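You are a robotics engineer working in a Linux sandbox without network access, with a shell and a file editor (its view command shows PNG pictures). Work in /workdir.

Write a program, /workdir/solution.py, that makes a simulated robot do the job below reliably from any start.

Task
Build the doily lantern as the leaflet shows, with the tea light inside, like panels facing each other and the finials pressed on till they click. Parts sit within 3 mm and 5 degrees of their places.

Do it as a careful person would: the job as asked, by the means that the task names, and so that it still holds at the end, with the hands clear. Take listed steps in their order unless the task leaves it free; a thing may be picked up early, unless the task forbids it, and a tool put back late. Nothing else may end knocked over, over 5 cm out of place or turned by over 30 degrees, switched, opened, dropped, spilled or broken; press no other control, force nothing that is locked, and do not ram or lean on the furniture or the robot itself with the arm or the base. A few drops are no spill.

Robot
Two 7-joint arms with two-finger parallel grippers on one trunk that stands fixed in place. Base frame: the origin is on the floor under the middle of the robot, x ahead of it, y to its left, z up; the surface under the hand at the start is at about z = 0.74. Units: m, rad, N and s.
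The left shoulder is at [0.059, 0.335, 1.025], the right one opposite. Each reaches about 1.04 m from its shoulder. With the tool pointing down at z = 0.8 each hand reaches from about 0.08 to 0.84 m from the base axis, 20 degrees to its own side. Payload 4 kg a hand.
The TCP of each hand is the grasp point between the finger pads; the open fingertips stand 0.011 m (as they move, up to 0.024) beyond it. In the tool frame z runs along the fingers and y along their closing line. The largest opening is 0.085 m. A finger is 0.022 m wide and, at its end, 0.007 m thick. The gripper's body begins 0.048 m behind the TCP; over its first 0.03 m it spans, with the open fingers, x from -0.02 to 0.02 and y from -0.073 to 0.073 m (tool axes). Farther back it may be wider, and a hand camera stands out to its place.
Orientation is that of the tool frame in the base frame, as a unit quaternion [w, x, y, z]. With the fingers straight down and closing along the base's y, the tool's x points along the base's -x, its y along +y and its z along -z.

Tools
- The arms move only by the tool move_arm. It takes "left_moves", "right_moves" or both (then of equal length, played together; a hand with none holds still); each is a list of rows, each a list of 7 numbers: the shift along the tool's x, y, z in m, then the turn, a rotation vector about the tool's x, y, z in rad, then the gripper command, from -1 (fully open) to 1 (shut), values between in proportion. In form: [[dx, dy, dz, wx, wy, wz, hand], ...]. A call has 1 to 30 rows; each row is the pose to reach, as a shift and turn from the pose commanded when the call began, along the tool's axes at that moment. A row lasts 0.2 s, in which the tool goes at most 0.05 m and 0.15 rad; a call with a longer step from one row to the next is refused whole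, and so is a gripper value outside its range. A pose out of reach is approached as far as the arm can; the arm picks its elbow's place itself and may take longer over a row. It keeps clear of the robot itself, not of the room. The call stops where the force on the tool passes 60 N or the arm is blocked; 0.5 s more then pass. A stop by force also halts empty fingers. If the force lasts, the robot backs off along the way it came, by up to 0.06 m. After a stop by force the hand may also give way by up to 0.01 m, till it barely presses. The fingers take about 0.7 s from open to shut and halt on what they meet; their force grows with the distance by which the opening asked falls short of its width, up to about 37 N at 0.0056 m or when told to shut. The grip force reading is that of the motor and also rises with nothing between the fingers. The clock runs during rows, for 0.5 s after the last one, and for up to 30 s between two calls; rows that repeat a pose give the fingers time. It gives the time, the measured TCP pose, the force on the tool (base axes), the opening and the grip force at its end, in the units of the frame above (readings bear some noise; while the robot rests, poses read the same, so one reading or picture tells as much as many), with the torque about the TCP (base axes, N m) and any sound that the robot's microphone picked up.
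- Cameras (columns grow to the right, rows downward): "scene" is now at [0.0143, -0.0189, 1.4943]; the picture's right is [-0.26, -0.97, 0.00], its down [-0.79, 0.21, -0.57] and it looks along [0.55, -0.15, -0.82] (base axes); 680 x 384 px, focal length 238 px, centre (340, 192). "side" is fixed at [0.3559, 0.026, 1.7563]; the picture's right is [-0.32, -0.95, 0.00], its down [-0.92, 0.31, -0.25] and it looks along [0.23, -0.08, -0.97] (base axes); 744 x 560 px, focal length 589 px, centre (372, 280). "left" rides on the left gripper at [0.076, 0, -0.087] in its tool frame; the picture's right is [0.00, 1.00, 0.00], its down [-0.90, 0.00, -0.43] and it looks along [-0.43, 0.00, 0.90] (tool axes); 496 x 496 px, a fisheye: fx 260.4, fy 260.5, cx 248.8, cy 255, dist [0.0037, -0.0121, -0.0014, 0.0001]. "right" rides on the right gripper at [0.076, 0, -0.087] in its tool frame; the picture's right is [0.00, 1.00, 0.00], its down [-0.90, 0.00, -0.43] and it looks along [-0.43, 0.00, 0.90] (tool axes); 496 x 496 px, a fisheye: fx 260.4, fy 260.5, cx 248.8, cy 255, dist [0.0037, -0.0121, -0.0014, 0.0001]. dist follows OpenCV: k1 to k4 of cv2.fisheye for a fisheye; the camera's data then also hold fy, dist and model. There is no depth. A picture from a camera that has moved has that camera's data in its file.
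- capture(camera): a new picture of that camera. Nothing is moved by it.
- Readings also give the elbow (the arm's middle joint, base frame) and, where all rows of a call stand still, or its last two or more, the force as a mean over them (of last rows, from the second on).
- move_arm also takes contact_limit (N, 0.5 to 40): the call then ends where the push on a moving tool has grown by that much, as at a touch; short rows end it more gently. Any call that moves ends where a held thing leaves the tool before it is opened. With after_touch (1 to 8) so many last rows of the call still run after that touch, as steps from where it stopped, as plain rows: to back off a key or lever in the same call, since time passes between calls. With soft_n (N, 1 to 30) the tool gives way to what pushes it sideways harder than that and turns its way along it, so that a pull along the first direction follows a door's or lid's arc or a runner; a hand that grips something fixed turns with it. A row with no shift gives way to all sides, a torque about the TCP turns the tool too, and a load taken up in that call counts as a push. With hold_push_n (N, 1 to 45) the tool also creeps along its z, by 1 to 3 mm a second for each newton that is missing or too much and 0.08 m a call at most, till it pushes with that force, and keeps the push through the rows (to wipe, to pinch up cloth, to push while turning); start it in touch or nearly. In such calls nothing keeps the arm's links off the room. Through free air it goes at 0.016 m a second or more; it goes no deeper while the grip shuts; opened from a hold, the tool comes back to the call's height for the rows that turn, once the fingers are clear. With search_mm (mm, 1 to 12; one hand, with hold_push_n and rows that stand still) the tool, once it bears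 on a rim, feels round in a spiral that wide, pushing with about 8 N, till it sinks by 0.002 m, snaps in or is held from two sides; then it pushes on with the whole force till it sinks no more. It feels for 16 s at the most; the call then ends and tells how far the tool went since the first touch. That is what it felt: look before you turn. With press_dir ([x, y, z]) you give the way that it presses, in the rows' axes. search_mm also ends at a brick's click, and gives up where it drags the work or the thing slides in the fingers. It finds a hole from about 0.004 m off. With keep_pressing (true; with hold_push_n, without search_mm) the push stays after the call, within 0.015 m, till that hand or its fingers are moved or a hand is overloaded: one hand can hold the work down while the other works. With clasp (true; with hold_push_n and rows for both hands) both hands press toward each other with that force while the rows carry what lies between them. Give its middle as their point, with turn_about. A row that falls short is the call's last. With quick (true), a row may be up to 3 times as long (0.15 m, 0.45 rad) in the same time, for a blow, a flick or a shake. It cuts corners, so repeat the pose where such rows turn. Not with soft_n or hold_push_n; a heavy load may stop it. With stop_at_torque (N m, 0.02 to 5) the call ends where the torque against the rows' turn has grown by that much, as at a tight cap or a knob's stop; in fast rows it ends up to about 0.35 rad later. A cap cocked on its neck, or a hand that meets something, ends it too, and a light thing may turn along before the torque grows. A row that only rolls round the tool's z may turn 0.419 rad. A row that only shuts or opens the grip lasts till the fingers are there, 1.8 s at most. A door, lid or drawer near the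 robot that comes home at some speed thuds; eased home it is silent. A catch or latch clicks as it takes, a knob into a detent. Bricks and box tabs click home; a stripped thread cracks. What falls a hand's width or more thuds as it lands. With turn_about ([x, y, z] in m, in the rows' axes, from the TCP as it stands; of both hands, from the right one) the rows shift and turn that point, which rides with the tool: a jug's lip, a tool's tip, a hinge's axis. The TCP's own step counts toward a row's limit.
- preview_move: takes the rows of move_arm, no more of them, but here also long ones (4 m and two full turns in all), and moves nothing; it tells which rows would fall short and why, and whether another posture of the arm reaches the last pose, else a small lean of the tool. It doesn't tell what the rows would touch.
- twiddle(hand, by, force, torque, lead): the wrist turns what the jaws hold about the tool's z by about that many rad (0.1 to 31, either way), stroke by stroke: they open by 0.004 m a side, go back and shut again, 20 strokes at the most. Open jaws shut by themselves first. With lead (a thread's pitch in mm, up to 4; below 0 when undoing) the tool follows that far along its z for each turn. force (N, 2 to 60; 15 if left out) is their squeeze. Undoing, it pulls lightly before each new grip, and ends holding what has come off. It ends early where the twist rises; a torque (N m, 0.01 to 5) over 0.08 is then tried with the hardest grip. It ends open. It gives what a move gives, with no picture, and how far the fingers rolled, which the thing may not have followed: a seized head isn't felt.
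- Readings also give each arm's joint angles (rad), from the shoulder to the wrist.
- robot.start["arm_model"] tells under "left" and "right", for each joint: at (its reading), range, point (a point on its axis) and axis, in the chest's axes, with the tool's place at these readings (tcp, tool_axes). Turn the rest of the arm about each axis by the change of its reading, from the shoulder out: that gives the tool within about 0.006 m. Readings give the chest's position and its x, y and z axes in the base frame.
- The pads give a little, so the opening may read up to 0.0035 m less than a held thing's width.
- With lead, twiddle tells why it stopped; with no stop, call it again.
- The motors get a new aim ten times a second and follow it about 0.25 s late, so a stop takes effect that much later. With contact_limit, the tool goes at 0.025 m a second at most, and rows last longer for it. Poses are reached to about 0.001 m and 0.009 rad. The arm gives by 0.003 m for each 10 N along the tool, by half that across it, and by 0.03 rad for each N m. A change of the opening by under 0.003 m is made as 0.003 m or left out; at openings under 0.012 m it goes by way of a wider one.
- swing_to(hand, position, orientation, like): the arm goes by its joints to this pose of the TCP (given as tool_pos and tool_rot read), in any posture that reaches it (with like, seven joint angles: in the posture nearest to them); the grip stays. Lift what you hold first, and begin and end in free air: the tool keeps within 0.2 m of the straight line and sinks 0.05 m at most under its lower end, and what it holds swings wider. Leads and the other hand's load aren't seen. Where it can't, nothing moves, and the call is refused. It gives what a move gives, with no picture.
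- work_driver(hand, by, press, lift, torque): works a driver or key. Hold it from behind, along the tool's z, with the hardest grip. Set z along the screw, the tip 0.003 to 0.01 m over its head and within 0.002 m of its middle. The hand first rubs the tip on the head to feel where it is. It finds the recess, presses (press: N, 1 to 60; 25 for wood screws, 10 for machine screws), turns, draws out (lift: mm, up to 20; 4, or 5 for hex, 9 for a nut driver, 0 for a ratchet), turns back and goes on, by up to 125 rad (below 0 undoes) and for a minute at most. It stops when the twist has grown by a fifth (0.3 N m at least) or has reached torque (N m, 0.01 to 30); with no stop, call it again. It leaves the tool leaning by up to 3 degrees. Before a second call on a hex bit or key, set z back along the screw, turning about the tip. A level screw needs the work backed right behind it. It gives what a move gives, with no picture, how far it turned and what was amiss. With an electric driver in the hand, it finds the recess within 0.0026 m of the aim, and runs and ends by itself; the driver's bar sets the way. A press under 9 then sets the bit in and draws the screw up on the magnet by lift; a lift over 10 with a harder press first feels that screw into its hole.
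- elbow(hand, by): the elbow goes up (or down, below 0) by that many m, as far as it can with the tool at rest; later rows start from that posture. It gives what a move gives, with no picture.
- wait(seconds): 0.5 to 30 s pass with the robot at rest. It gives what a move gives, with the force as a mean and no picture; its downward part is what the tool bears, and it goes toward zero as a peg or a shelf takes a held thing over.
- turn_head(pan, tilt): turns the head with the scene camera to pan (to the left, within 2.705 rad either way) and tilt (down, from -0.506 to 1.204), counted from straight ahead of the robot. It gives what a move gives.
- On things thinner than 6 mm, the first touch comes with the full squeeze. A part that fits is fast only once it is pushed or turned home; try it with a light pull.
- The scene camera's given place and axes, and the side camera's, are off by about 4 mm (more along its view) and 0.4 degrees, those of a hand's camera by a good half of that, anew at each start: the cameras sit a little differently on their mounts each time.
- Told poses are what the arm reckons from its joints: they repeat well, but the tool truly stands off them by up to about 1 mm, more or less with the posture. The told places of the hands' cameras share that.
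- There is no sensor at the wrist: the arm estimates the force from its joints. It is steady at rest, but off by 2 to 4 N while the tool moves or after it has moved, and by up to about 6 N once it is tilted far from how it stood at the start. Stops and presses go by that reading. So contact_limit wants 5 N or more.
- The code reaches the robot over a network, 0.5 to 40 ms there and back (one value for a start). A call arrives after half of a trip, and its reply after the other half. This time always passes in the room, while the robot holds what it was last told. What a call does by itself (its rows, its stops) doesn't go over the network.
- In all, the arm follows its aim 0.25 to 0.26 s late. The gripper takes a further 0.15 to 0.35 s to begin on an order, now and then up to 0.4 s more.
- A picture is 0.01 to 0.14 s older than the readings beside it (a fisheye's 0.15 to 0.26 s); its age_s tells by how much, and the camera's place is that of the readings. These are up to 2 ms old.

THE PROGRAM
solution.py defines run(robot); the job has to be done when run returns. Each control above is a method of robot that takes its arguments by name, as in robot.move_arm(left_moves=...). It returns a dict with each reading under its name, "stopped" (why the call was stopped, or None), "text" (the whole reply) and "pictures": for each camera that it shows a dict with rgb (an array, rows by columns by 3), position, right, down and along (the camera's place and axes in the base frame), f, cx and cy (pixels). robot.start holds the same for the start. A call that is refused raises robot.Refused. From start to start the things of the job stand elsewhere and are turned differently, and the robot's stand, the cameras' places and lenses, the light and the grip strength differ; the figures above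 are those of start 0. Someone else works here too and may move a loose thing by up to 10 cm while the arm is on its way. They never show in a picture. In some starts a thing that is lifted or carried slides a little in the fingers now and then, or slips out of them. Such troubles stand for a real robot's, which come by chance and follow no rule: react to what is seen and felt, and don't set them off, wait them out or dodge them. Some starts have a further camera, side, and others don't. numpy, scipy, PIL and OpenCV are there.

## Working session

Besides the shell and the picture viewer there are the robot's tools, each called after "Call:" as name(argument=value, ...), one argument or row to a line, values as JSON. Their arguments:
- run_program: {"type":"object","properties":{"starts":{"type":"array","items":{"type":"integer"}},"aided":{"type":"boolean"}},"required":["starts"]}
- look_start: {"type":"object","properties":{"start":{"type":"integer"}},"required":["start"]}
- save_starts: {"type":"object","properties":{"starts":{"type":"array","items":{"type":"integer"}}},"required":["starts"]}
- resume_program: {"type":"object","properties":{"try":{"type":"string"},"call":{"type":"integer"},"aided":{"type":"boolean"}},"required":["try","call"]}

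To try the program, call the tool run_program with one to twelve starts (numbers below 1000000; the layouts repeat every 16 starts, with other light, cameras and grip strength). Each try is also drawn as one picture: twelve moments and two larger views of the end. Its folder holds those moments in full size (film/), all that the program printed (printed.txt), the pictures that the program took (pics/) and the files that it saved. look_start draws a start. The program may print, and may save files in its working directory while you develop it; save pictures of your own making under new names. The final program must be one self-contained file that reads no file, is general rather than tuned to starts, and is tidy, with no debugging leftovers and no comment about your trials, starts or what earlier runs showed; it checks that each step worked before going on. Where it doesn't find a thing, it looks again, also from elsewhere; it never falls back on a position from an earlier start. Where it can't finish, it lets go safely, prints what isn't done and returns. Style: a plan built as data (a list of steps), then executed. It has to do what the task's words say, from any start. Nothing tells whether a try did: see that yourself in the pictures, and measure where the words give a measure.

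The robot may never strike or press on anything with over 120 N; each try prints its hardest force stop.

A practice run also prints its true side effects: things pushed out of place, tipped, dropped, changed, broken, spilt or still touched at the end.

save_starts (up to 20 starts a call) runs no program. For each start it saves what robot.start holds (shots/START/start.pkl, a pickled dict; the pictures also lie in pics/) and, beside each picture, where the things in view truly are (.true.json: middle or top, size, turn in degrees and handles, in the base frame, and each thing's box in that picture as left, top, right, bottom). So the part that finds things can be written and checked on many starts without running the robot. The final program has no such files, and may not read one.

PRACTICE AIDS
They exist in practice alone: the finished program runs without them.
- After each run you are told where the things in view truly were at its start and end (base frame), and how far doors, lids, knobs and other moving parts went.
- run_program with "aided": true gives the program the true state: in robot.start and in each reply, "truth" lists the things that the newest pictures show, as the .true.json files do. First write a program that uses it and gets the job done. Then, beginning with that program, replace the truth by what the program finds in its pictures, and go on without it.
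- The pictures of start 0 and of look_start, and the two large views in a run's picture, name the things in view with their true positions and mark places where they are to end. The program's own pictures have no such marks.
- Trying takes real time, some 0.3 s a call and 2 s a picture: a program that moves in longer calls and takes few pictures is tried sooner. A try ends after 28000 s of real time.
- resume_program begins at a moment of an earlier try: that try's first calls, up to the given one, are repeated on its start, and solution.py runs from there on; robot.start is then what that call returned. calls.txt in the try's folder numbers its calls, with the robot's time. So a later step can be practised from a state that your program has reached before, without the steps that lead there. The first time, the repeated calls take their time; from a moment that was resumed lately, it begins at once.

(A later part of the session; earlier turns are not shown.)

```bash
cd /workdir/dev; cat p4_space.py p5_find.py
```

```text
# ---------------------------------------------------------------- free space and ways through it

LINK_RADII = np.array([.062, .052, .048])
WRIST_END = 0.135
TRUNK = 0.16
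BOX_CORNERS = np.array(list(itertools.product((0, 1), repeat=3)))


def box_distance(points, boxes):
    """For each box, the signed distance of the nearest point."""
    if not len(points):
        return np.full(len(boxes), np.inf)
    out = np.abs(points[:, None] - boxes.mean(1)) - (boxes[:, 1] - boxes[:, 0]) / 2
    return (norm(np.maximum(out, 0)) + np.minimum(out.max(-1), 0)).min(0)


def box_corners(boxes):
    return boxes[:, BOX_CORNERS, np.arange(3)]


def segment_distance(points, a, b):
    along = np.clip((points - a) @ (b - a) / norm(b - a) ** 2, 0, 1)
    return norm(points - a - along[:, None] * (b - a))


@functools.lru_cache(None)
def hand_skin(width):
    return Shape(*[box(*zip(lo, hi), BLACK, edged=False) for lo, hi in hand_boxes(width)]).skin


def arm_line(hand, T, elbow):
    """Shoulder, elbow, wrist and the end of the wrist's link."""
    return np.array([hand.kinematics.shoulder, elbow, *apply(T, [-EZ * hand.kinematics.wrist, -EZ * WRIST_END])])


def home(hand):
    """The pose, posture and elbow of a parked arm: on its own side, high over the table's near edge."""
    T = pose((0.34, 0.38 * hand.side, 1.10), DOWN)
    q, elbow = hand.kinematics.inverse(T)[:2]
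    return T, q[len(q) // 2], elbow[len(q) // 2]


class Space:
    """What one arm has to keep clear of: things, walls, the table and the other arm, as it stands or once parked."""

    def __init__(self, scene, hand, ignore=(), parked=False, sinking=0.0, extra=(), beside=None):
        self.hand, self.walls, other = hand, scene.walls, hand.other
        T, elbow = beside or (home(other)[::2] if parked else (other.T, other.elbow))
        tools = [raised(T, -depth) for depth in np.linspace(0, sinking, int(sinking / .04) + 1)]
        self.blinds = [(hand_shape(round(other.width, 3)), T)]
        clouds = [apply(b.T, b.shape.skin) for b in [*scene.bodies, *scene.screens, *scene.lids, *extra]
                  if b not in ignore and hand.load not in b.lineage() and not (parked and b.held)]
        self.points = np.vstack(clouds + [apply(T, hand_skin(round(other.width, 2))) for T in tools])
        lines = [arm_line(other, T, elbow) for T in tools]
        self.links = np.vstack([np.linspace(a, b, 12) for line in lines for a, b in zip(line, line[1:])])
        self.link_radii = np.tile(np.repeat(LINK_RADII, 12), len(lines))

    def box_gaps(self, T, boxes):
        """How far each box, given in the frame T, is from the nearest obstacle."""
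        local = apply(inv(T), self.points)
        local = local[np.all((local > boxes[:, 0].min(0) - .03) & (local < boxes[:, 1].max(0) + .03), 1)]
        corners = apply(T, box_corners(boxes))
        gaps = [box_distance(local, boxes), corners[..., 2].min(1) - TABLE, corners[..., 0].min(1) - TRUNK,
                (corners @ self.walls[:, :3].T + self.walls[:, 3]).min((1, 2))]
        for radius in np.unique(self.link_radii):
            gaps.append(box_distance(apply(inv(T), self.links[self.link_radii == radius]), boxes) - radius - .02)
        return np.min(gaps, 0)

    def off_walls(self, joints):
        """How far joints of the arm are from the walls and from the trunk."""
        trunk = np.maximum(joints[..., 0] - .08, self.hand.side * joints[..., 1] - .20)
        return np.minimum((joints @ self.walls[:, :3].T + self.walls[:, 3]).min(-1), trunk)

    def link_gaps(self, T, elbow):
        line = arm_line(self.hand, T, elbow)
        high = self.points[self.points[:, 2] > line[1:, 2].min() - 0.1]
        gaps = []
        for a, b, radius in zip(line, line[1:], LINK_RADII):
            near = np.r_[segment_distance(high, a, b), segment_distance(self.links, a, b) - self.link_radii - .02,
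                         self.off_walls(b), b[2] - TABLE]
            gaps.append(near.min() - radius)
        return np.array(gaps)

    def gaps(self, T, elbow, width, load=None):
        """Clearance of each piece of the gripper, the arm and the load, a shape at a pose in the tool frame."""
        gaps = [self.box_gaps(T, hand_boxes(width)), self.link_gaps(T, elbow)]
        if load:
            gaps.append(self.box_gaps(T @ load.local, load.shape.boxes))
        return np.concatenate(gaps)

    def posture(self, poses, widths, margin=0.0):
        """The best posture for a run of nearby poses, as its cost and the joint angles at the first one."""
        kinematics, cost, solutions = self.hand.kinematics, 0, []
        for T in poses:
            q, elbow, _, room = kinematics.inverse(T)
            to_wall = self.off_walls(elbow) - LINK_RADII[0]
            wrapped = np.abs(q - solutions[0][0]).max(1) > 1.2 if solutions else False
            cost = np.maximum(cost, np.where((room < 0.1) | (to_wall < 0.02) | wrapped, np.inf,
                                             3 * np.exp(-np.maximum(room, 0) / 0.15) + np.exp(-to_wall / 0.03)))
            if np.isinf(cost).all():
                return np.inf, None
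            solutions.append((q, elbow))
        across = max(0, -self.hand.side * poses[0][1, 3] - 0.08)
        cost = cost + 0.4 * (kinematics.SWIVELS - 0.2 * self.hand.side) ** 2 + 3 * across
        best = np.argmin(cost + 0.01 * np.abs(solutions[0][0] - self.hand.q).max(1))
        cost = cost[best]
        for T, (_, elbow) in zip(poses[::-1], solutions[::-1]):
            gaps = np.min([self.gaps(T, elbow[best], width) for width in widths], 0) - margin
            gaps[[2, 3, 6, 7]] -= 0.004
            gaps[8:] -= 0.008
            if gaps.min() < 0:
                return np.inf, None
            cost += 0.3 * np.exp(-gaps / 0.005).sum() / len(poses)
        return cost, solutions[0][0][best]

    def clear(self, a, b, margin):
        """Whether the arm stays clear while its joints go from a to b."""
        hand = self.hand
        q = np.linspace(a, b, int(np.abs(b - a) @ (.7, .7, .5, .6, .35, .45, .12) / 0.02) + 2)
        joints, _, tools = hand.kinematics.forward(q)
        order = np.random.default_rng(0).permutation(len(q))
        return all(np.all(self.gaps(tools[i], joints[i, 3], hand.width, hand.load) > margin) for i in order)

    def margin(self, *postures):
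        """The clearance to keep on the way between postures: ample, or nearly as much as they have themselves."""
        hand = self.hand
        joints, _, tools = hand.kinematics.forward(np.array(postures))
        gaps = [self.gaps(T, j[3], hand.width, hand.load) for T, j in zip(tools, joints)]
        return np.minimum(np.min(gaps, 0) - 0.004, 0.022)

    def exits(self, q):
        """The posture q, and a clear leg from it on which the tool draws back, rises or goes out sideways."""
        kinematics, T = self.hand.kinematics, self.hand.kinematics.tool_at(q)
        for shift in (.05 * EZ - .06 * T[:3, 2], .12 * EZ, .05 * EZ + .14 * self.hand.side * EY):
            postures = kinematics.inverse(shifted(T, shift))[0]
            out = kinematics.within(postures[np.abs(postures - q).max(1).argmin()])
            if self.clear(q, out, np.minimum(self.margin(q), .006)):
                return [[q], [q, out]]
        return [[q]]

    def arches(self, start, goal):
        """Chains of postures between two others, which rise ever higher on the way."""
        kinematics, chains = self.hand.kinematics, [[]]
        lift, fold = -np.eye(7)[1] * kinematics.signs[1], np.eye(7)[3] * kinematics.signs[3]
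        for up in [a * lift + b * fold for a, b in ((.08, 0), (.16, 0), (.26, 0), (.3, .2), (.42, .15), (.55, .35))]:
            chains += [[(start + goal) / 2 + up], [start + up], [goal + up], [start + up, goal + up]]
        for up in (.3 * lift + .2 * fold, .55 * lift + .35 * fold):
            chains += [[start + up, np.r_[start[:k], goal[k:]] + up, goal + up] for k in (6, 4)]
            chains += [[start + up, np.r_[goal[:k], start[k:]] + up, goal + up] for k in (6, 4)]
        return [[kinematics.within(q) for q in chain] for chain in chains]

    def routes(self, q):
        """Chains of postures that lead clear of everything from the present one to q, the shortest first."""
        heads, tails = self.exits(self.hand.q), self.exits(q)
        for head, tail in itertools.product(heads, tails):
            margin = self.margin(head[-1], tail[-1])
            for arch in self.arches(head[-1], tail[-1]):
                if all(self.clear(a, b, margin) for a, b in zip(head[-1:] + arch, arch + tail[-1:])):
                    yield head + arch + tail[::-1]
        for chain in self.detours(head[-1], tail[-1], margin):
            yield head + chain[1:-1] + tail[::-1]

    def detours(self, start, goal, margin):
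        """Grows random chains of rising postures from both ends, and yields those that meet."""
        kinematics, random, trees = self.hand.kinematics, np.random.default_rng(0), [[[start]], [[goal]]]
        for k in range(500):
            near, far = trees[k % 2], trees[1 - k % 2]
            chain = near[random.integers(len(near))]
            q = kinematics.within(chain[-1] + random.normal(size=7) * (.2, .2, .2, .3, .4, .3, .4))
            old, new = kinematics.forward(np.array([chain[-1], q]))[2][:, :3, 3]
            if new[2] > min(old[2], 1.0) and new[0] > .25 and self.clear(chain[-1], q, margin):
                near.append(chain + [q])
                rest = min(far, key=lambda other: norm(other[-1] - q))
                if self.clear(q, rest[-1], margin):
                    yield (near[-1] + rest[::-1])[::-1 if k % 2 else 1]


def follow(hand, a, b, T, splits=5):
    """Swings from the posture a to b, where the tool is at T; in halves if it would sag, swing wide or is refused."""
    points = hand.kinematics.forward(np.linspace(a, b, 15))[2][:, :3, 3]
    sag = points[[0, -1], 2].min() - points[:, 2].min()
    wide = segment_distance(points, points[0], points[-1] + 1e-6).max()
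    if sag < 0.03 and wide < 0.12:
        try:
            return hand.swing(T, b)
        except hand.rig.robot.Refused:
            if splits <= 0:
                raise
    middle = (a + b) / 2
    follow(hand, a, middle, hand.kinematics.tool_at(middle), splits - 1)
    follow(hand, middle, b, T, splits - 1)


def try_routes(scene, hand, T, q):
    """Takes the tool through free air to T in the posture q, if there is a way; says whether there was."""
    for _ in range(3):
        for chain in itertools.islice(Space(scene, hand).routes(q), 4):
            try:
                for a, b in zip(chain, chain[1:]):
                    follow(hand, a, b, T if b is q else hand.kinematics.tool_at(b))
                return True
            except hand.rig.robot.Refused:
                if norm(hand.q - chain[0]) > 0.02:
                    break
        else:
            break
    return False


def park(scene, hand):
    """Takes a hand home; says whether it got there."""
    T, q, _ = home(hand)
    q[6] = np.clip(hand.q[6], -2.7, 2.7)
    return gap(hand.T, T)[0] < 0.03 or try_routes(scene, hand, hand.kinematics.tool_at(q), q)


def travel(scene, hand, T, q):
    """Parks the other arm and takes this one to T in the posture q."""
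    if not park(scene, hand.other):
        park(scene, hand)
        park(scene, hand.other)
    if not (try_routes(scene, hand, T, q) or park(scene, hand) and try_routes(scene, hand, T, q)):
        raise Trouble(f'the {hand.name} arm found no free way')


def camera_at(target, distance, azimuth, pitch):
    """The tool pose at which the hand's camera looks at a point, pitched that far below the horizontal."""
    C = tool_axes(azimuth, 64.5 * DEG - pitch) @ LENS
    return pose(target - C[:3, 2] * distance, C) @ inv(LENS)


# ---------------------------------------------------------------- finding things

WOOD, YELLOW, PAPER, BARE = (BROWN, DARK), (TAN, BRASS), (PINK, BLUE), (WHITE,)


def grid(xs, ys, zs):
    return np.array(list(itertools.product(*map(np.atleast_1d, (xs, ys, zs)))))


def face(x, y, z):
    return grid(np.linspace(-x, x, int(x / .01) + 2), np.linspace(-y, y, int(y / .01) + 2), z)


def border(x, y, z):
    points = face(x, y, z)
    return points[np.isclose(np.abs(points[:, 0]), x) | np.isclose(np.abs(points[:, 1]), y)]


def circle(radius, z):
    return np.array([(radius * np.cos(a), radius * np.sin(a), z) for a in np.arange(8) * np.pi / 4])


PANEL_PROBES = [(PAPER + (TAN,), .3, grid((-.025, 0, .025), 0, (.05, .09))),
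                (PAPER, .2, grid((-.025, .025), 0, (.05, .09))),
                ((TAN,), .2, grid((-.036, .036), 0, (.05, .09)))]
PROBES = {
    'base': [(WOOD, 1, face(.058, .058, DECK)), ((DARK,), .4, grid((-PITCH, PITCH), (-PITCH, PITCH), DECK)),
             (YELLOW, .4, circle(.0206, .035)), (BARE, .6, border(.076, .076, DECK))],
    'roof': [(WOOD, 1, face(.058, .058, .007)), ((BRASS,), .6, circle(.004, .042)),
             (BARE, .6, border(.074, .074, .007))],
    'post': [((TAN,), .5, grid(0, 0, (.04, .07, .1, .125)))],
    'pink panel': PANEL_PROBES,
    'blue panel': PANEL_PROBES,
    'post rack': [(WOOD, .6, face(.022, .087, .02)), (BARE, .3, border(.040, .105, .02))],
    'panel rack': [(WOOD, .6, face(.04, .071, .0185)), (BARE, .3, border(.057, .089, .0185))],
    'finial': [((BRASS,), 1, grid(0, 0, (.006, .010, .014))), (YELLOW, .5, grid(0, 0, (.002, .019)))],
    'tea light': [(YELLOW, 1, grid(0, 0, (.024, .028))), (BARE, 1, circle(.016, .017))],
}


def lone_panel_probes(paper):
    rim, outside = [border(.036 + d, .0508 + d, 0)[::2, (0, 2, 1)] + EZ * PANEL_HEIGHT / 2 for d in (0, .011)]
    window = grid((-.026, -.012, .012, .026), 0, (.012, .02, .089, .097))
    return [((paper,), .6, window), ((paper, TAN), .6, window), ((TAN,), 1, rim), (BARE, .3, outside)]


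LONE_PROBES = {
    'post': [((TAN,), 1, grid((-.005, .005), (-.005, .005), np.linspace(.004, .126, 6))),
             ((TAN,), .1, grid(0, 0, (.136, .144))), (BARE, .15, grid(0, 0, (-.012, .16)))],
    'pink panel': lone_panel_probes(PINK),
    'blue panel': lone_panel_probes(BLUE),
    'roof': [(WOOD, 1, grid(np.linspace(-.06, .06, 5), np.linspace(-.06, .06, 5), .004)),
             ((BRASS,), .3, circle(.004, .042)), (BARE, .5, border(.074, .074, .004)[::3])],
    'base': [(WOOD, 1, grid(np.linspace(-.06, .06, 5), np.linspace(-.06, .06, 5), DECK)), *PROBES['base'][1:3],
             (BARE, .5, border(.080, .080, DECK / 2)[::3])],
    'tea light': [((WAX,), 1, np.vstack([circle(.019, 0), circle(.019, .017)])), (BARE, 1.2, circle(.012, .008)),
                  (YELLOW, .25, grid(0, 0, (.024, .028)))],
    'finial': PROBES['finial'],
}


def evidence(views, wanted, points, slack=0.5):
    """How far the views agree that the points have a wanted colour, within slack pixels: 1 for yes, -1 for bare table."""
    value = np.full(len(COLOURS), -0.3)
    value[[WHITE, TEAL]], value[list(wanted)] = -1, 1
    total = count = 0
    for view in views:
        seen, distance, telling = view.probe(points, wanted)
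        total, count = total + telling * np.maximum(value[seen], 1 - distance / slack), count + telling
    return total / np.maximum(count, min(len(views), 2))


def search(views, bodies, area, turns, cell):
    """Slides and turns a group of bodies over an area (low and high corner), best matches first.

    Yields a score up to 1 and the motion that takes the group there.
    """
    pivot = apply(bodies[0].T, bodies[0].shape.middle) * (1, 1, 0)
    layers = {}
    for body in bodies:
        for wanted, weight, points in PROBES[body.name]:
            for p in apply(body.T, points) - pivot:
                layers.setdefault((wanted, round(p[2] / .004) * .004), []).append((*p[:2], weight / len(points)))
    probes = np.vstack(list(layers.values()))
    pad = int(norm(probes[:, :2]).max() / cell) + 2
    nx, ny = ((np.asarray(area[1]) - area[0]) / cell).astype(int) + 1
    xy = np.moveaxis(np.mgrid[-pad:nx + pad, -pad:ny + pad], 0, -1) * cell + area[0]
    scores = np.zeros((len(turns), nx, ny), np.float32)
    for (wanted, z), layer in layers.items():
        seen = evidence(views, wanted, np.dstack([xy, np.full(xy.shape[:2], z)])).astype(np.float32)
        layer = np.array(layer)
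        for score, angle in zip(scores, turns):
            cells = (layer[:, :2] @ turn(EZ, angle)[:2, :2].T / cell).round().astype(int) + pad
            for (i, j), weight in zip(cells, layer[:, 2] / probes[:, 2].sum()):
                score += float(weight) * seen[i:i + nx, j:j + ny]
    scores = 0.7 * scores + 0.3 * ndimage.uniform_filter(scores, (1, 3, 3))
    best, xy = scores.max(0), xy[pad:-pad, pad:-pad]
    while best.max() > 0:
        i, j = np.unravel_index(best.argmax(), best.shape)
        yield best[i, j], flat_pose(*xy[i, j], 0, turns[scores[:, i, j].argmax()]) @ pose(-pivot)
        best[norm(xy - xy[i, j]) < 0.6 * bodies[0].shape.radius + 0.008] = 0


def resemblance(views, name, poses, slack):
    """How well the views' colours match a part at each of the poses; up to 1."""
    probes = LONE_PROBES[name]
    place = lambda points: points @ np.swapaxes(poses[:, :3, :3], 1, 2) + poses[:, None, :3, 3]
    scores = [evidence(views, wanted, place(points), slack).mean(1) for wanted, _, points in probes]
    sunk = TABLE - place(box_corners(SHAPES[name].boxes).reshape(-1, 3))[..., 2].min(1)
    return np.average(scores, 0, [weight for _, weight, _ in probes]) - 20 * np.maximum(sunk - .003, 0)


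def tumble(views, body, cells, odds, count=9000, keep=50, brood=20):
    """Poses in any attitude, reaching into one of the cells, at which a part matches the views; the best first."""
    middle, random = body.shape.middle, np.random.default_rng(0)
    points = LONE_PROBES[body.name][0][2]
    cells = random.choice(cells, count, p=odds / odds.sum())
    poses = np.tile(np.eye(4), (count, 1, 1))
    square = Rotation.create_group('O').as_matrix()
    poses[:, :3, :3] = rotations(EZ, random.uniform(0, np.pi / 2, count)) @ random.choice(square, count)
    poses[::2, :3, :3] = Rotation.random(count // 2, 0).as_matrix()
    poses[:, :3, 3] = cells - np.einsum('nij,nj->ni', poses[:, :3, :3], random.choice(points, count))
    poses = poses[np.argsort(-resemblance(views, body.name, poses, 10))[:keep]]
    for size in np.geomspace(1, .08, 20):
        steps = random.normal(size=(2, keep * brood, 3)) * np.tile(np.linspace(0, size, brood), keep)[:, None]
        moves = np.tile(np.eye(4), (keep * brood, 1, 1))
        moves[:, :3, :3] = Rotation.from_rotvec(steps[0] * 15 * DEG).as_matrix()
        moves[:, :3, 3] = middle + steps[1] * .12 * body.shape.radius - moves[:, :3, :3] @ middle
        poses = np.repeat(poses, brood, 0) @ moves
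        scores = resemblance(views, body.name, poses, 1 + 9 * size)
        best = scores.reshape(keep, brood).argmax(1) + brood * np.arange(keep)
        poses, scores = poses[best], scores[best]
    found = []
    for T in poses[np.argsort(-scores)]:
        if all(norm(apply(T, middle) - apply(other, middle)) > .012 for other in found):
            found.append(T)
    return found


def find_leaflet(views, nearest):
    """The leaflet's pose: that of the leaning plane on which the views agree best about its print."""
    feet, ys, heights = np.arange(nearest, nearest + .25, .005), np.arange(-.70, .20, .005), np.arange(.015, .2, .005)
    points = grid(feet, ys, heights).reshape(len(feet), len(ys), -1, 3)
    points[..., 0] += points[..., 2] * np.tan(LEAFLET_LEAN)
    inks = []
    for view in views:
        ink = cv2.GaussianBlur(view.image[..., 1], (0, 0), 1.2) - cv2.GaussianBlur(view.image[..., 1], (0, 0), 5)
        pixels = view.project(points + EZ * TABLE)
        open_view = view.inside(pixels, 12) & (view.sample((pixels - 2) / 4, np.isinf(view.nearest) * 1.0) > .5)
        inks.append(view.sample(pixels, np.clip(ink, -.08, .08)) * open_view)
    agreement = (np.sum(inks, 0) ** 2 - np.sum(np.square(inks), 0)).sum(2)
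    agreement = ndimage.uniform_filter1d(agreement, int(.38 / .005), axis=1, mode='constant')
    i, j = np.unravel_index(agreement.argmax(), agreement.shape)
    return pose((feet[i], ys[j], TABLE)) @ turn(EY, LEAFLET_LEAN)


def table_edge(views):
    """How far the table goes to the right."""
    ys = np.arange(-.45, -.95, -.005)
    bare = evidence(views, BARE, grid(np.arange(.36, .74, .02), ys, TABLE)).reshape(-1, len(ys))
    return ys[np.argmax(np.cumsum(np.percentile(bare, 70, axis=0) - 0.3))]


def groove_turn(views, post, scene):
    """The quarter turns that bring a post's x and y axes onto its grooved faces, and how sure that is."""
    across = np.array([-6.2, -1.4, -.7, 0, .7, 1.4, 6.2]) * MM
    darkness = np.zeros(4)
    for k, view in itertools.product(range(4), views):
        T = post.seen_at(view) @ turn(EZ, k * np.pi / 2)
        points = apply(T, grid(.009, across, np.arange(.04, .125, .008))).reshape(len(across), -1, 3)
        rows = view.shows(scene, points).all(0)
        pixels = view.project(points[:, rows])
        if rows.sum() > 2 and T[:3, 0] @ unit(view.eye - points.mean((0, 1))) > 0.15:
            light = view.sample(pixels).sum(-1).mean(1)
            width = norm(pixels[0] - pixels[-1]).mean()
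            contrast = 1 - light[1:-1].min() / light[[0, -1]].mean()
            weight = np.clip((width - 6) / 2, 0, 1) * np.sqrt(rows.mean())
            darkness[k] += weight * np.clip(contrast / 0.1 - 1.4, -1, 1)
    scores = darkness + np.roll(darkness, -1) - darkness.sum() / 2
    return int(scores.argmax()), np.diff(np.sort(scores))[-1]


def paper_colour(views, panel, scene):
    votes = np.zeros(len(COLOURS))
    for view in views:
        points = apply(panel.seen_at(view), grid((-.026, -.02, .02, .026), (-.0017, .0017), (.03, .06, .085, .093)))
        column, row = view.project(points[view.shows(scene, points)]).round().astype(int).T
        votes += np.bincount(view.classes[row, column], minlength=len(COLOURS))
    return 'pink panel' if votes[PINK] > votes[BLUE] else 'blue panel'
```

```bash
cd /workdir/dev; cat p6_scene.py
```

```text
# ---------------------------------------------------------------- what is on the table

SURVEY = [('left', (.44, .04, 1.12), 50, 52), ('left', (.44, .04, 1.12), 0, 52), ('left', (.58, .16, 1.13), -110, 60),
          ('left', (.44, .34, 1.12), -30, 50), ('right', (.56, -.16, 1.12), -70, 58),
          ('right', (.57, -.30, 1.12), -15, 60), ('right', (.43, -.38, 1.11), 25, 54),
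          ('right', (.54, -.12, 1.12), 90, 52)]
SECOND_SURVEY = [('left', (.36, .20, 1.10), 10, 45), ('left', (.52, -.05, 1.10), -40, 58),
                 ('left', (.62, .30, 1.10), -70, 50), ('right', (.36, -.15, 1.10), -25, 45),
                 ('right', (.62, -.36, 1.10), 40, 60), ('right', (.62, -.10, 1.10), 60, 56)]
WORK_AREA = np.array([(.28, -.66), (.90, .42)])
DROP_AREA = np.array([(.20, -.72), (.95, .55)])
ON_TABLE = spread((5, 5, .2), (.05, .05, 3))
LEAST_SCORE = {'post rack': .5, 'panel rack': .25, 'base': .45, 'roof': .62, 'finial': .62, 'tea light': .7}
LEAST_SHARE = 0.55
NEXT_LEAFLET = 0.83


def part(name, local, parent=None):
    return Body(name, SHAPES[name], local, parent)


def level_spread(body, shift=5, angle=3):
    """The spread of a body that may slide and turn on a level face."""
    return spread((shift, shift, .25), (.1, .1, angle), body.T)


def at_rest(shape, T):
    """The pose near T in which a part would rest on the bare table."""
    hull = ConvexHull(shape.corners - shape.middle)
    cones = hull.points[hull.simplices]
    centre = np.average(cones.sum(1) / 4, 0, np.abs(np.linalg.det(cones)))
    normals, heights = hull.equations[:, :3] @ T[:3, :3].T, -hull.equations @ np.r_[centre, 1]
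    angles = np.arccos(np.clip(-normals[:, 2], -1, 1))
    k = np.argmin(heights / shape.radius + .02 * angles + 5 * np.maximum(angles - 20 * DEG, 0))
    T = about(apply(T, shape.middle), turn(unit(np.cross(EZ, normals[k])), angles[k])) @ T
    return raised(T, TABLE - apply(T, shape.corners)[:, 2].min())


def lookalikes(body):
    """The poses that colours alone can hardly tell from the body's."""
    middle = body.shape.middle
    if body.name == 'post':
        level = body.T @ turn(EZ, heading(body.T[2, :2]))
        return [level @ about(middle, turn(EX, flip * DEG)) @ turn(EZ, roll * DEG)
                for flip in (0, 180) for roll in (0, 30, 60)]
    if body.name == 'tea light':
        attitudes = [body.T, np.eye(4)] + [spin @ turn(EY, tilt * DEG) for spin in spins(6) for tilt in (90, 135)]
        return [pose(apply(body.T, EZ * .0085), R) @ pose(-EZ * .0085) for R in attitudes]
    if body.name == 'finial':
        return [pose(body.middle, R) @ pose(-middle) for R in [np.eye(4)] + [spin @ LYING for spin in spins(6)]]
    return [shifted(body.T, body.T[:3, k] * d) for k, d in ((0, 0), (1, .003), (1, -.003), (2, .004), (2, -.004))]


def lid(area, height):
    """An obstacle that keeps the arms above an area in which things may stand anywhere."""
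    shape = Shape(box(area[:, 0], area[:, 1], (height - MM, height), WHITE, edged=False))
    shape.skin = thinned(shape.skin, .02)
    return Body('lid', shape, np.eye(4))


class Scene:
    """The things on the table, as far as they have been seen."""

    def __init__(self, rig):
        self.rig, self.bodies, self.screens, self.first_views = rig, [], [], []
        self.far, self.right = .70, -.58
        self.lids = [lid(np.array([(.33, -.55), (.90, .50)]), .93)]

    @property
    def walls(self):
        """The planes that bound the arms: the room's walls, and one that leans back behind the farthest thing."""
        parts = [b for b in self.bodies if b.name != 'leaflet' and not b.held]
        far = max([self.far] + [apply(b.T, b.shape.corners)[:, 0].max() for b in parts]) + .04
        back = -rotation(EY * LEAFLET_LEAN)[:, 0]
        return np.array([[*back, -back @ (far, 0, TABLE)], [-1, 0, 0, self.far + .19], [0, 1, 0, -self.right]])

    def named(self, *names):
        return [b for b in self.bodies if b.name in names]

    def riders(self, body):
        return [b for b in self.bodies if body in b.lineage()[1:]]

    def look_from(self, hand, T):
        q = Space(self, hand, parked=True).posture([T], [hand.width])[1]
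        if q is None or hand.load:
            return []
        travel(self, hand, T, q)
        return self.rig.look(hand.name)

    def look_around(self, places):
        views = []
        for name, lens, azimuth, pitch in places:
            hand = self.rig.hands[name]
            views += self.look_from(hand, camera_at(np.array(lens), 0, azimuth * DEG, pitch * DEG))
        return views

    def survey(self):
        """Finds the whole kit, and how the hands' cameras sit."""
        views = self.look_around(SURVEY)
        try:
            self.identify(views)
        except Trouble:
            self.bodies = []
            views += self.look_around(SECOND_SURVEY)
            self.identify(views)
        self.lids, self.first_views = [], views
        for view in views:
            view.allow_for(self.bodies + self.screens)
        self.read_grooves(self.named('post'), views)

    def surroundings(self, body):
        """Points all over the things that a body could touch."""
        others = [b for b in self.bodies + self.screens if body not in b.lineage() and not b.held]
        return np.vstack([apply(b.T, np.vstack([b.shape.skin, b.shape.middle])) for b in others] + [np.zeros((1, 3))])

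    def clearance(self, body, T):
        """How far a body at T would be from the other things; below 0 inside one of them or behind a leaflet."""
        behind = [apply(inv(b.T), T[:3, 3]) for b in self.named('leaflet') + self.screens]
        if any(x > 0 and abs(y) < .25 for x, y, _ in behind):
            return -1
        return box_distance(apply(inv(T), self.surroundings(body)), body.shape.boxes).min()

    def resting_places(self, views, body, area):
        """Points just over the table or close to a thing on it, and for each the odds that the body has come there."""
        cells = grid(*[np.arange(*span, .006) for span in (*np.transpose(area), (TABLE + .003, TABLE + .19))])
        near = cKDTree(self.surroundings(body)).query(cells, distance_upper_bound=.025)[0]
        cells, wanted = cells[np.minimum(near, cells[:, 2] - TABLE) < .03], LONE_PROBES[body.name][0][0]
        now, before = [evidence(group, wanted, cells, 8) for group in (views, self.first_views)]
        return cells, np.maximum(now - np.maximum(before, 0), 1e-3) ** 3

    def matches(self, views, body, area):
        """The scores and poses at which a body, with what it carries, could be in an area; the best first."""
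        group, small, start = [body] + self.riders(body), body.shape.radius < 0.04, body.T
        period = {'base': 90, 'roof': 90, 'tea light': 1}.get(body.name, 180) if len(group) == 1 else 360
        turns = np.arange(0, period, 30 if small else 6) * DEG
        for score, motion in itertools.islice(search(views, group, area, turns, .003 if small else .005), 12):
            if self.clearance(body, motion @ start) > -3 * MM:
                body.put(motion @ start)
                near = body.middle[:2] + np.array([[-.012], [.012]])
                for _, nudge in itertools.islice(search(views, group, near, np.arange(-6, 7, 2) * DEG, .002), 1):
                    yield score, nudge @ motion @ start

    def add(self, views, name, T, area=WORK_AREA, contents=()):
        body = part(name, raised(T, TABLE))
        self.bodies = self.bodies + [body] + [part(n, local, body) for n, local in contents]
        score, T = next(self.matches(views, body, area), (0, None))
        if score < LEAST_SCORE[name]:
            raise Trouble(f'the {name} was not found')
        body.put(T)
        return body

    def calibrate(self, views, free, anchors=(), reaches=(6, 4, 2.5)):
        hands = self.rig.hands.values()
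        pads = [Body('pads', OPEN_PADS, np.eye(4), hand) for hand in hands]
        cameras = {**{h.mount: spread(2.5, .35) for h in hands}, **{v: spread(.3, .04) for v in views}}
        return fit(views, {**free, **cameras}, self.bodies, pads + list(anchors), reaches)

    def identify(self, views):
        self.bodies, upright = [], np.eye(4)
        for view in views:
            view.allow_for([])
        self.base, roof = self.add(views, 'base', upright), self.add(views, 'roof', upright)
        self.calibrate(views, {b: ON_TABLE for b in self.bodies})
        post_rack = self.add(views, 'post rack', upright,
                             contents=[('post', pose((0, .048 * k, RACK_FLOOR))) for k in np.arange(4) - 1.5])
        panel_rack = self.add(views, 'panel rack', upright,
                              contents=[('pink panel', pose((0, .038 * k, RACK_FLOOR))) for k in np.arange(4) - 1.5])
        posts, panels = self.riders(post_rack), self.riders(panel_rack)
        free = {b: ON_TABLE for b in self.bodies if b.parent is None}
        self.calibrate(views, free, posts)
        for panel in panels:
            panel.name = paper_colour(views, panel, self.bodies)
            panel.shape = SHAPES[panel.name]
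            self.find_lean(views, panel)
        if len(self.named('pink panel')) != 2:
            raise Trouble('the colours of the panels could not be told apart')
        free.update({b: spread((.7, .7, .3), (.2, .2, 1)) for b in posts})
        free.update({b: spread((1, 1, .3), (1, .2, 1)) for b in panels})
        self.calibrate(views, free, reaches=(2.5, 2))
        leaflet = part('leaflet', find_leaflet(views, max(.68, apply(roof.T, roof.shape.corners)[:, 0].max() - .03)))
        self.bodies.append(leaflet)
        self.screens = [part('leaflet', shifted(leaflet.T, EY * NEXT_LEAFLET))]
        self.far, self.right = leaflet.T[0, 3], table_edge(views)
        area = np.array([WORK_AREA[0], (WORK_AREA[1, 0], max(post_rack.T[1, 3], panel_rack.T[1, 3]) + .06)])
        finials = [self.add(views, 'finial', raised(LYING, .0079), area) for _ in range(4)]
        tea = self.add(views, 'tea light', upright, area)
        for finial in finials:
            self.orient(views, finial)
        fit(views, {tea: ON_TABLE}, self.bodies, reaches=(3, 2))

    def best_fit(self, views, body, poses, deviations, reaches=(5, 3, 2)):
        """Fits a body from each of these poses and keeps the best; returns the share of its outline found."""
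        results, riders = [], self.riders(body)
        for T in poses:
            body.put(T, body.parent)
            results.append((share(fit(views, {body: deviations}, self.bodies, riders, reaches), body, *riders),
                            body.local))
        found, body.local = max(results, key=first)
        return found

    def find_lean(self, views, panel):
        """Finds to which side a panel leans in its slot."""
        return self.best_fit(views, panel, [levelled(panel.T) @ turn(EX, a * DEG) for a in (-3.5, 0, 3.5)],
                             spread((1, .7, .3), (1, .2, 1)), (4, 2.5, 2))

    def orient(self, views, body, count=6):
        """Finds which way round a lying finial points."""
        poses = [about(body.middle, spin) @ body.T for spin in spins(count)]
        return self.best_fit(views, body, poses, level_spread(body, 3, 25), (3, 2, 1.5))

    def viewpoints(self, hand, points, azimuths, distances, pitches, space, dislike=lambda eye: 0, count=3):
        """The best few poses and postures from which a hand's camera sees the points, with their costs."""
        placed = [(b.shape, b.T) for b in self.bodies] + space.blinds
        target, options, best = points.mean(0) + EZ * 0.02, [], []
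        for azimuth, distance, pitch in itertools.product(azimuths, distances, pitches):
            T = camera_at(target, distance, azimuth, pitch * DEG)
            options.append((4 * distance + dislike((T @ LENS)[:3, 3]), T))
        for cost, T in sorted(options, key=first):
            limit = best[-1][0] if len(best) == count else np.inf
            if cost < limit:
                effort, q = space.posture([T], [OPEN], margin=0.025)
                if cost + effort < limit:
                    cost += effort + 3 * (1 - in_sight(placed, (T @ LENS)[:3, 3], points).mean())
                    best = sorted(best + [(cost, hand, T, q)], key=first)[:count]
        return best

    def look_at(self, points, azimuths, distances=(.2, .25, .3), pitches=(35, 48, 60)):
        """A view of the points by the empty hand that gets the best one."""
        options = [option for hand in self.rig.hands.values() if not hand.load for option in
                   self.viewpoints(hand, points, azimuths, distances, pitches, Space(self, hand, parked=True), count=1)]
        if not options:
            return []
        _, hand, T, q = min(options, key=first)
        hand.open_to(OPEN)
        travel(self, hand, T, q)
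        return self.rig.look(hand.name)

    def confirm(self, views, body):
        """Measures a body and its carrier anew; they have to be about where they were."""
        carrier, before = body.lineage()[-1], body.T
        free = {body: level_spread(body, 1, 1), **{v: spread(.5, .05) for v in views}}
        free[carrier] = level_spread(carrier, 2.5, 10 if body.name == 'finial' else 1.5)
        others = [b for b in self.riders(carrier) if b is not body]
        tally = fit(views, free, self.bodies, others)
        found = share(tally, body)
        if body.name == 'finial':
            found = self.orient(views, body, 2)
        elif body is not carrier and body.name != 'post':
            found = self.find_lean(views, body)
        log('confirm', body.name, '%.2f %.2f' % (found, share(tally, carrier, *others)), show(inv(before) @ body.T))
        if body is not carrier and share(tally, carrier, body, *others) < LEAST_SHARE:
            raise Astray(carrier, 'is not where it was')
        if found < LEAST_SHARE:
            raise Astray(body, 'is not where it was')

    def stayed(self, views, rack, slot, height):
        """Whether a rack still stands on the table after a part was drawn that high out of one of its slots."""
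        start, inward = rack.T, unit((rack.T[:3, 3] - slot) * (1, 1, 0))
        edge = start[:3, 3] + inward * np.abs(rack.shape.corners[:, 1]).max()
        tipped = [about(edge, rotation(np.cross(EZ, inward) * h / norm(edge - slot))) @ start
                  for h in (height / 2, height)]
        hanging = self.best_fit(views, rack, tipped + [raised(start, height)], spread(2, (2, 1, 1)))
        risen = apply(rack.T @ inv(start), slot)[2] - slot[2]
        standing = self.best_fit(views, rack, [start], spread((2, 2, .2), (.1, .1, 1)))
        log('  rack standing %.2f hanging %.2f risen %.1f' % (standing, hanging, risen * 1000), show(inv(start) @ rack.T))
        if risen > .006 and hanging > standing + .1:
            rack.put(start)
            return False
        return True

    def circle_round(self, spot, radius, azimuths, distances, pitches):
        points = spot + circle(radius, .01)
        return [view for azimuth in azimuths
                for view in self.look_at(points, (azimuth + np.arange(-40, 41, 20)) * DEG, distances, pitches)]

    def refind(self, body):
        """Looks for a thing that was moved or dropped: round its last place first, then everywhere."""
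        start, spot, reach = (body.local, body.parent), np.r_[body.middle[:2], TABLE], np.array([[-1], [1]])
        height = max(apply(b.T, b.shape.corners)[:, 2].max() for b in [body] + self.riders(body))
        self.lids = [lid(spot[:2] + .15 * reach, min(height, TABLE + .19))]
        views = self.circle_round(spot, .08, (0, 110, -110), (.3, .36), (55, 70))
        for area in (np.clip(spot[:2] + .25 * reach, *DROP_AREA), DROP_AREA):
            if area is DROP_AREA:
                views += self.look_around(SURVEY)
            found = self.locate(views, body, area)
            if found > .35 and (found < .75 or body.parent is None and body.name in LONE_PROBES):
                close = self.circle_round(body.middle, body.shape.radius, (55, -55), (.22, .27), (45, 60))
                views += close
                found = self.locate(views[:3] + close if area is not DROP_AREA else views, body, body.middle[:2] + .1 * reach)
            if found > .55:
                break
            body.local, body.parent = start
        else:
            raise Trouble(f'the {body.name} was not found again')
        self.lids = []
        if body.name == 'post' and body.parent is None:
            self.read_grooves([body], views)

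    def locate(self, views, body, area):
        """Tries a body in its last seats, on the table and in free attitudes; returns how well the best fits."""
        results, lone = [(0, body.local, body.parent)], body.name in LONE_PROBES and not self.riders(body)

        def rating(outline, bonus):
            colours = resemblance(views, body.name, body.T[None], 2)[0] if lone else outline
            log('  match %.2f %.2f %.2f' % (outline, colours, bonus), body.parent and body.parent.name, show(body.T))
            room = 0 if body.parent else self.clearance(body, body.T)
            if lone:
                bonus -= max(resemblance(self.first_views, body.name, body.T[None], 2)[0] - .15, 0)
            bonus -= 10 * max(min(room, apply(body.T, body.shape.corners)[:, 2].min() - TABLE) - .006, 0)
            return (outline + colours) / 2 + bonus if room > -3 * MM else 0, body.local, body.parent

        def flat_rating(T, bonus):
            body.put(T)
            return rating(self.best_fit(views, body, [T], level_spread(body)), bonus)

        for view in views:
            view.allow_for([b for b in self.bodies + self.screens if body not in b.lineage()])
        for seat in [seat for seat in (body.slot, body.seat) if seat and seat.parent]:
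            body.put(seat.T, seat.parent)
            results.append(rating(self.find_lean(views, body) if seat.parent.name == 'panel rack'
                                  else self.best_fit(views, body, [seat.T], spread(1, 1)), .08))
        body.put(pose(EZ * TABLE))
        for score, T in [] if lone else list(itertools.islice(self.matches(views, body, area), 3)):
            results.append(flat_rating(T, .3 * (score - 1)))
        for T in tumble(views, body, *self.resting_places(views, body, area))[:3] if lone else []:
            body.put(T)
            results.append(max((rating(self.best_fit(views, body, [guess], spread(4, 6), (6, 4, 2.5, 2)), -.04)
                                for guess in lookalikes(body)), key=first))
            rest, middle = at_rest(body.shape, results[-1][1]), body.shape.middle
            if norm(apply(rest, middle) - apply(results[-1][1], middle)) < .012:
                results.append(flat_rating(rest, 0))
        found, body.local, body.parent = max(results, key=first)
        log('refound', body.name, body.middle, show(body.T), '%.2f' % found)
        return found

    def read_grooves(self, posts, views=()):
        """Looks at posts from their corners until it is plain which of their faces have the grooves."""
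        views, unsure = list(views), list(posts)
        for side in (45, -45, 25, -25, 70, -70):
            facing = wrap(heading(unsure[0].T[:, 1]), np.pi / 2)
            points = np.array([apply(p.T, EZ * .107) for p in unsure])
            fresh = self.look_at(points, facing + (side + np.array([-10, 0, 10])) * DEG,
                                 pitches=(25, 35, 45))
            if fresh:
                fit(views + fresh, {**{p: level_spread(p, .7, 1) for p in posts}, fresh[0]: spread(1.5, .2)},
                    self.bodies, reaches=(4, 2.5, 2))
            views += fresh
            for post in list(unsure):
                quarters, certainty = groove_turn(views, post, self.bodies)
                log('groove', quarters, round(certainty, 2))
                if certainty > 0.6:
                    post.local = post.local @ turn(EZ, quarters * np.pi / 2)
                    unsure.remove(post)
            if not unsure:
                return
        raise Trouble('the grooves of a post could not be made out')
```

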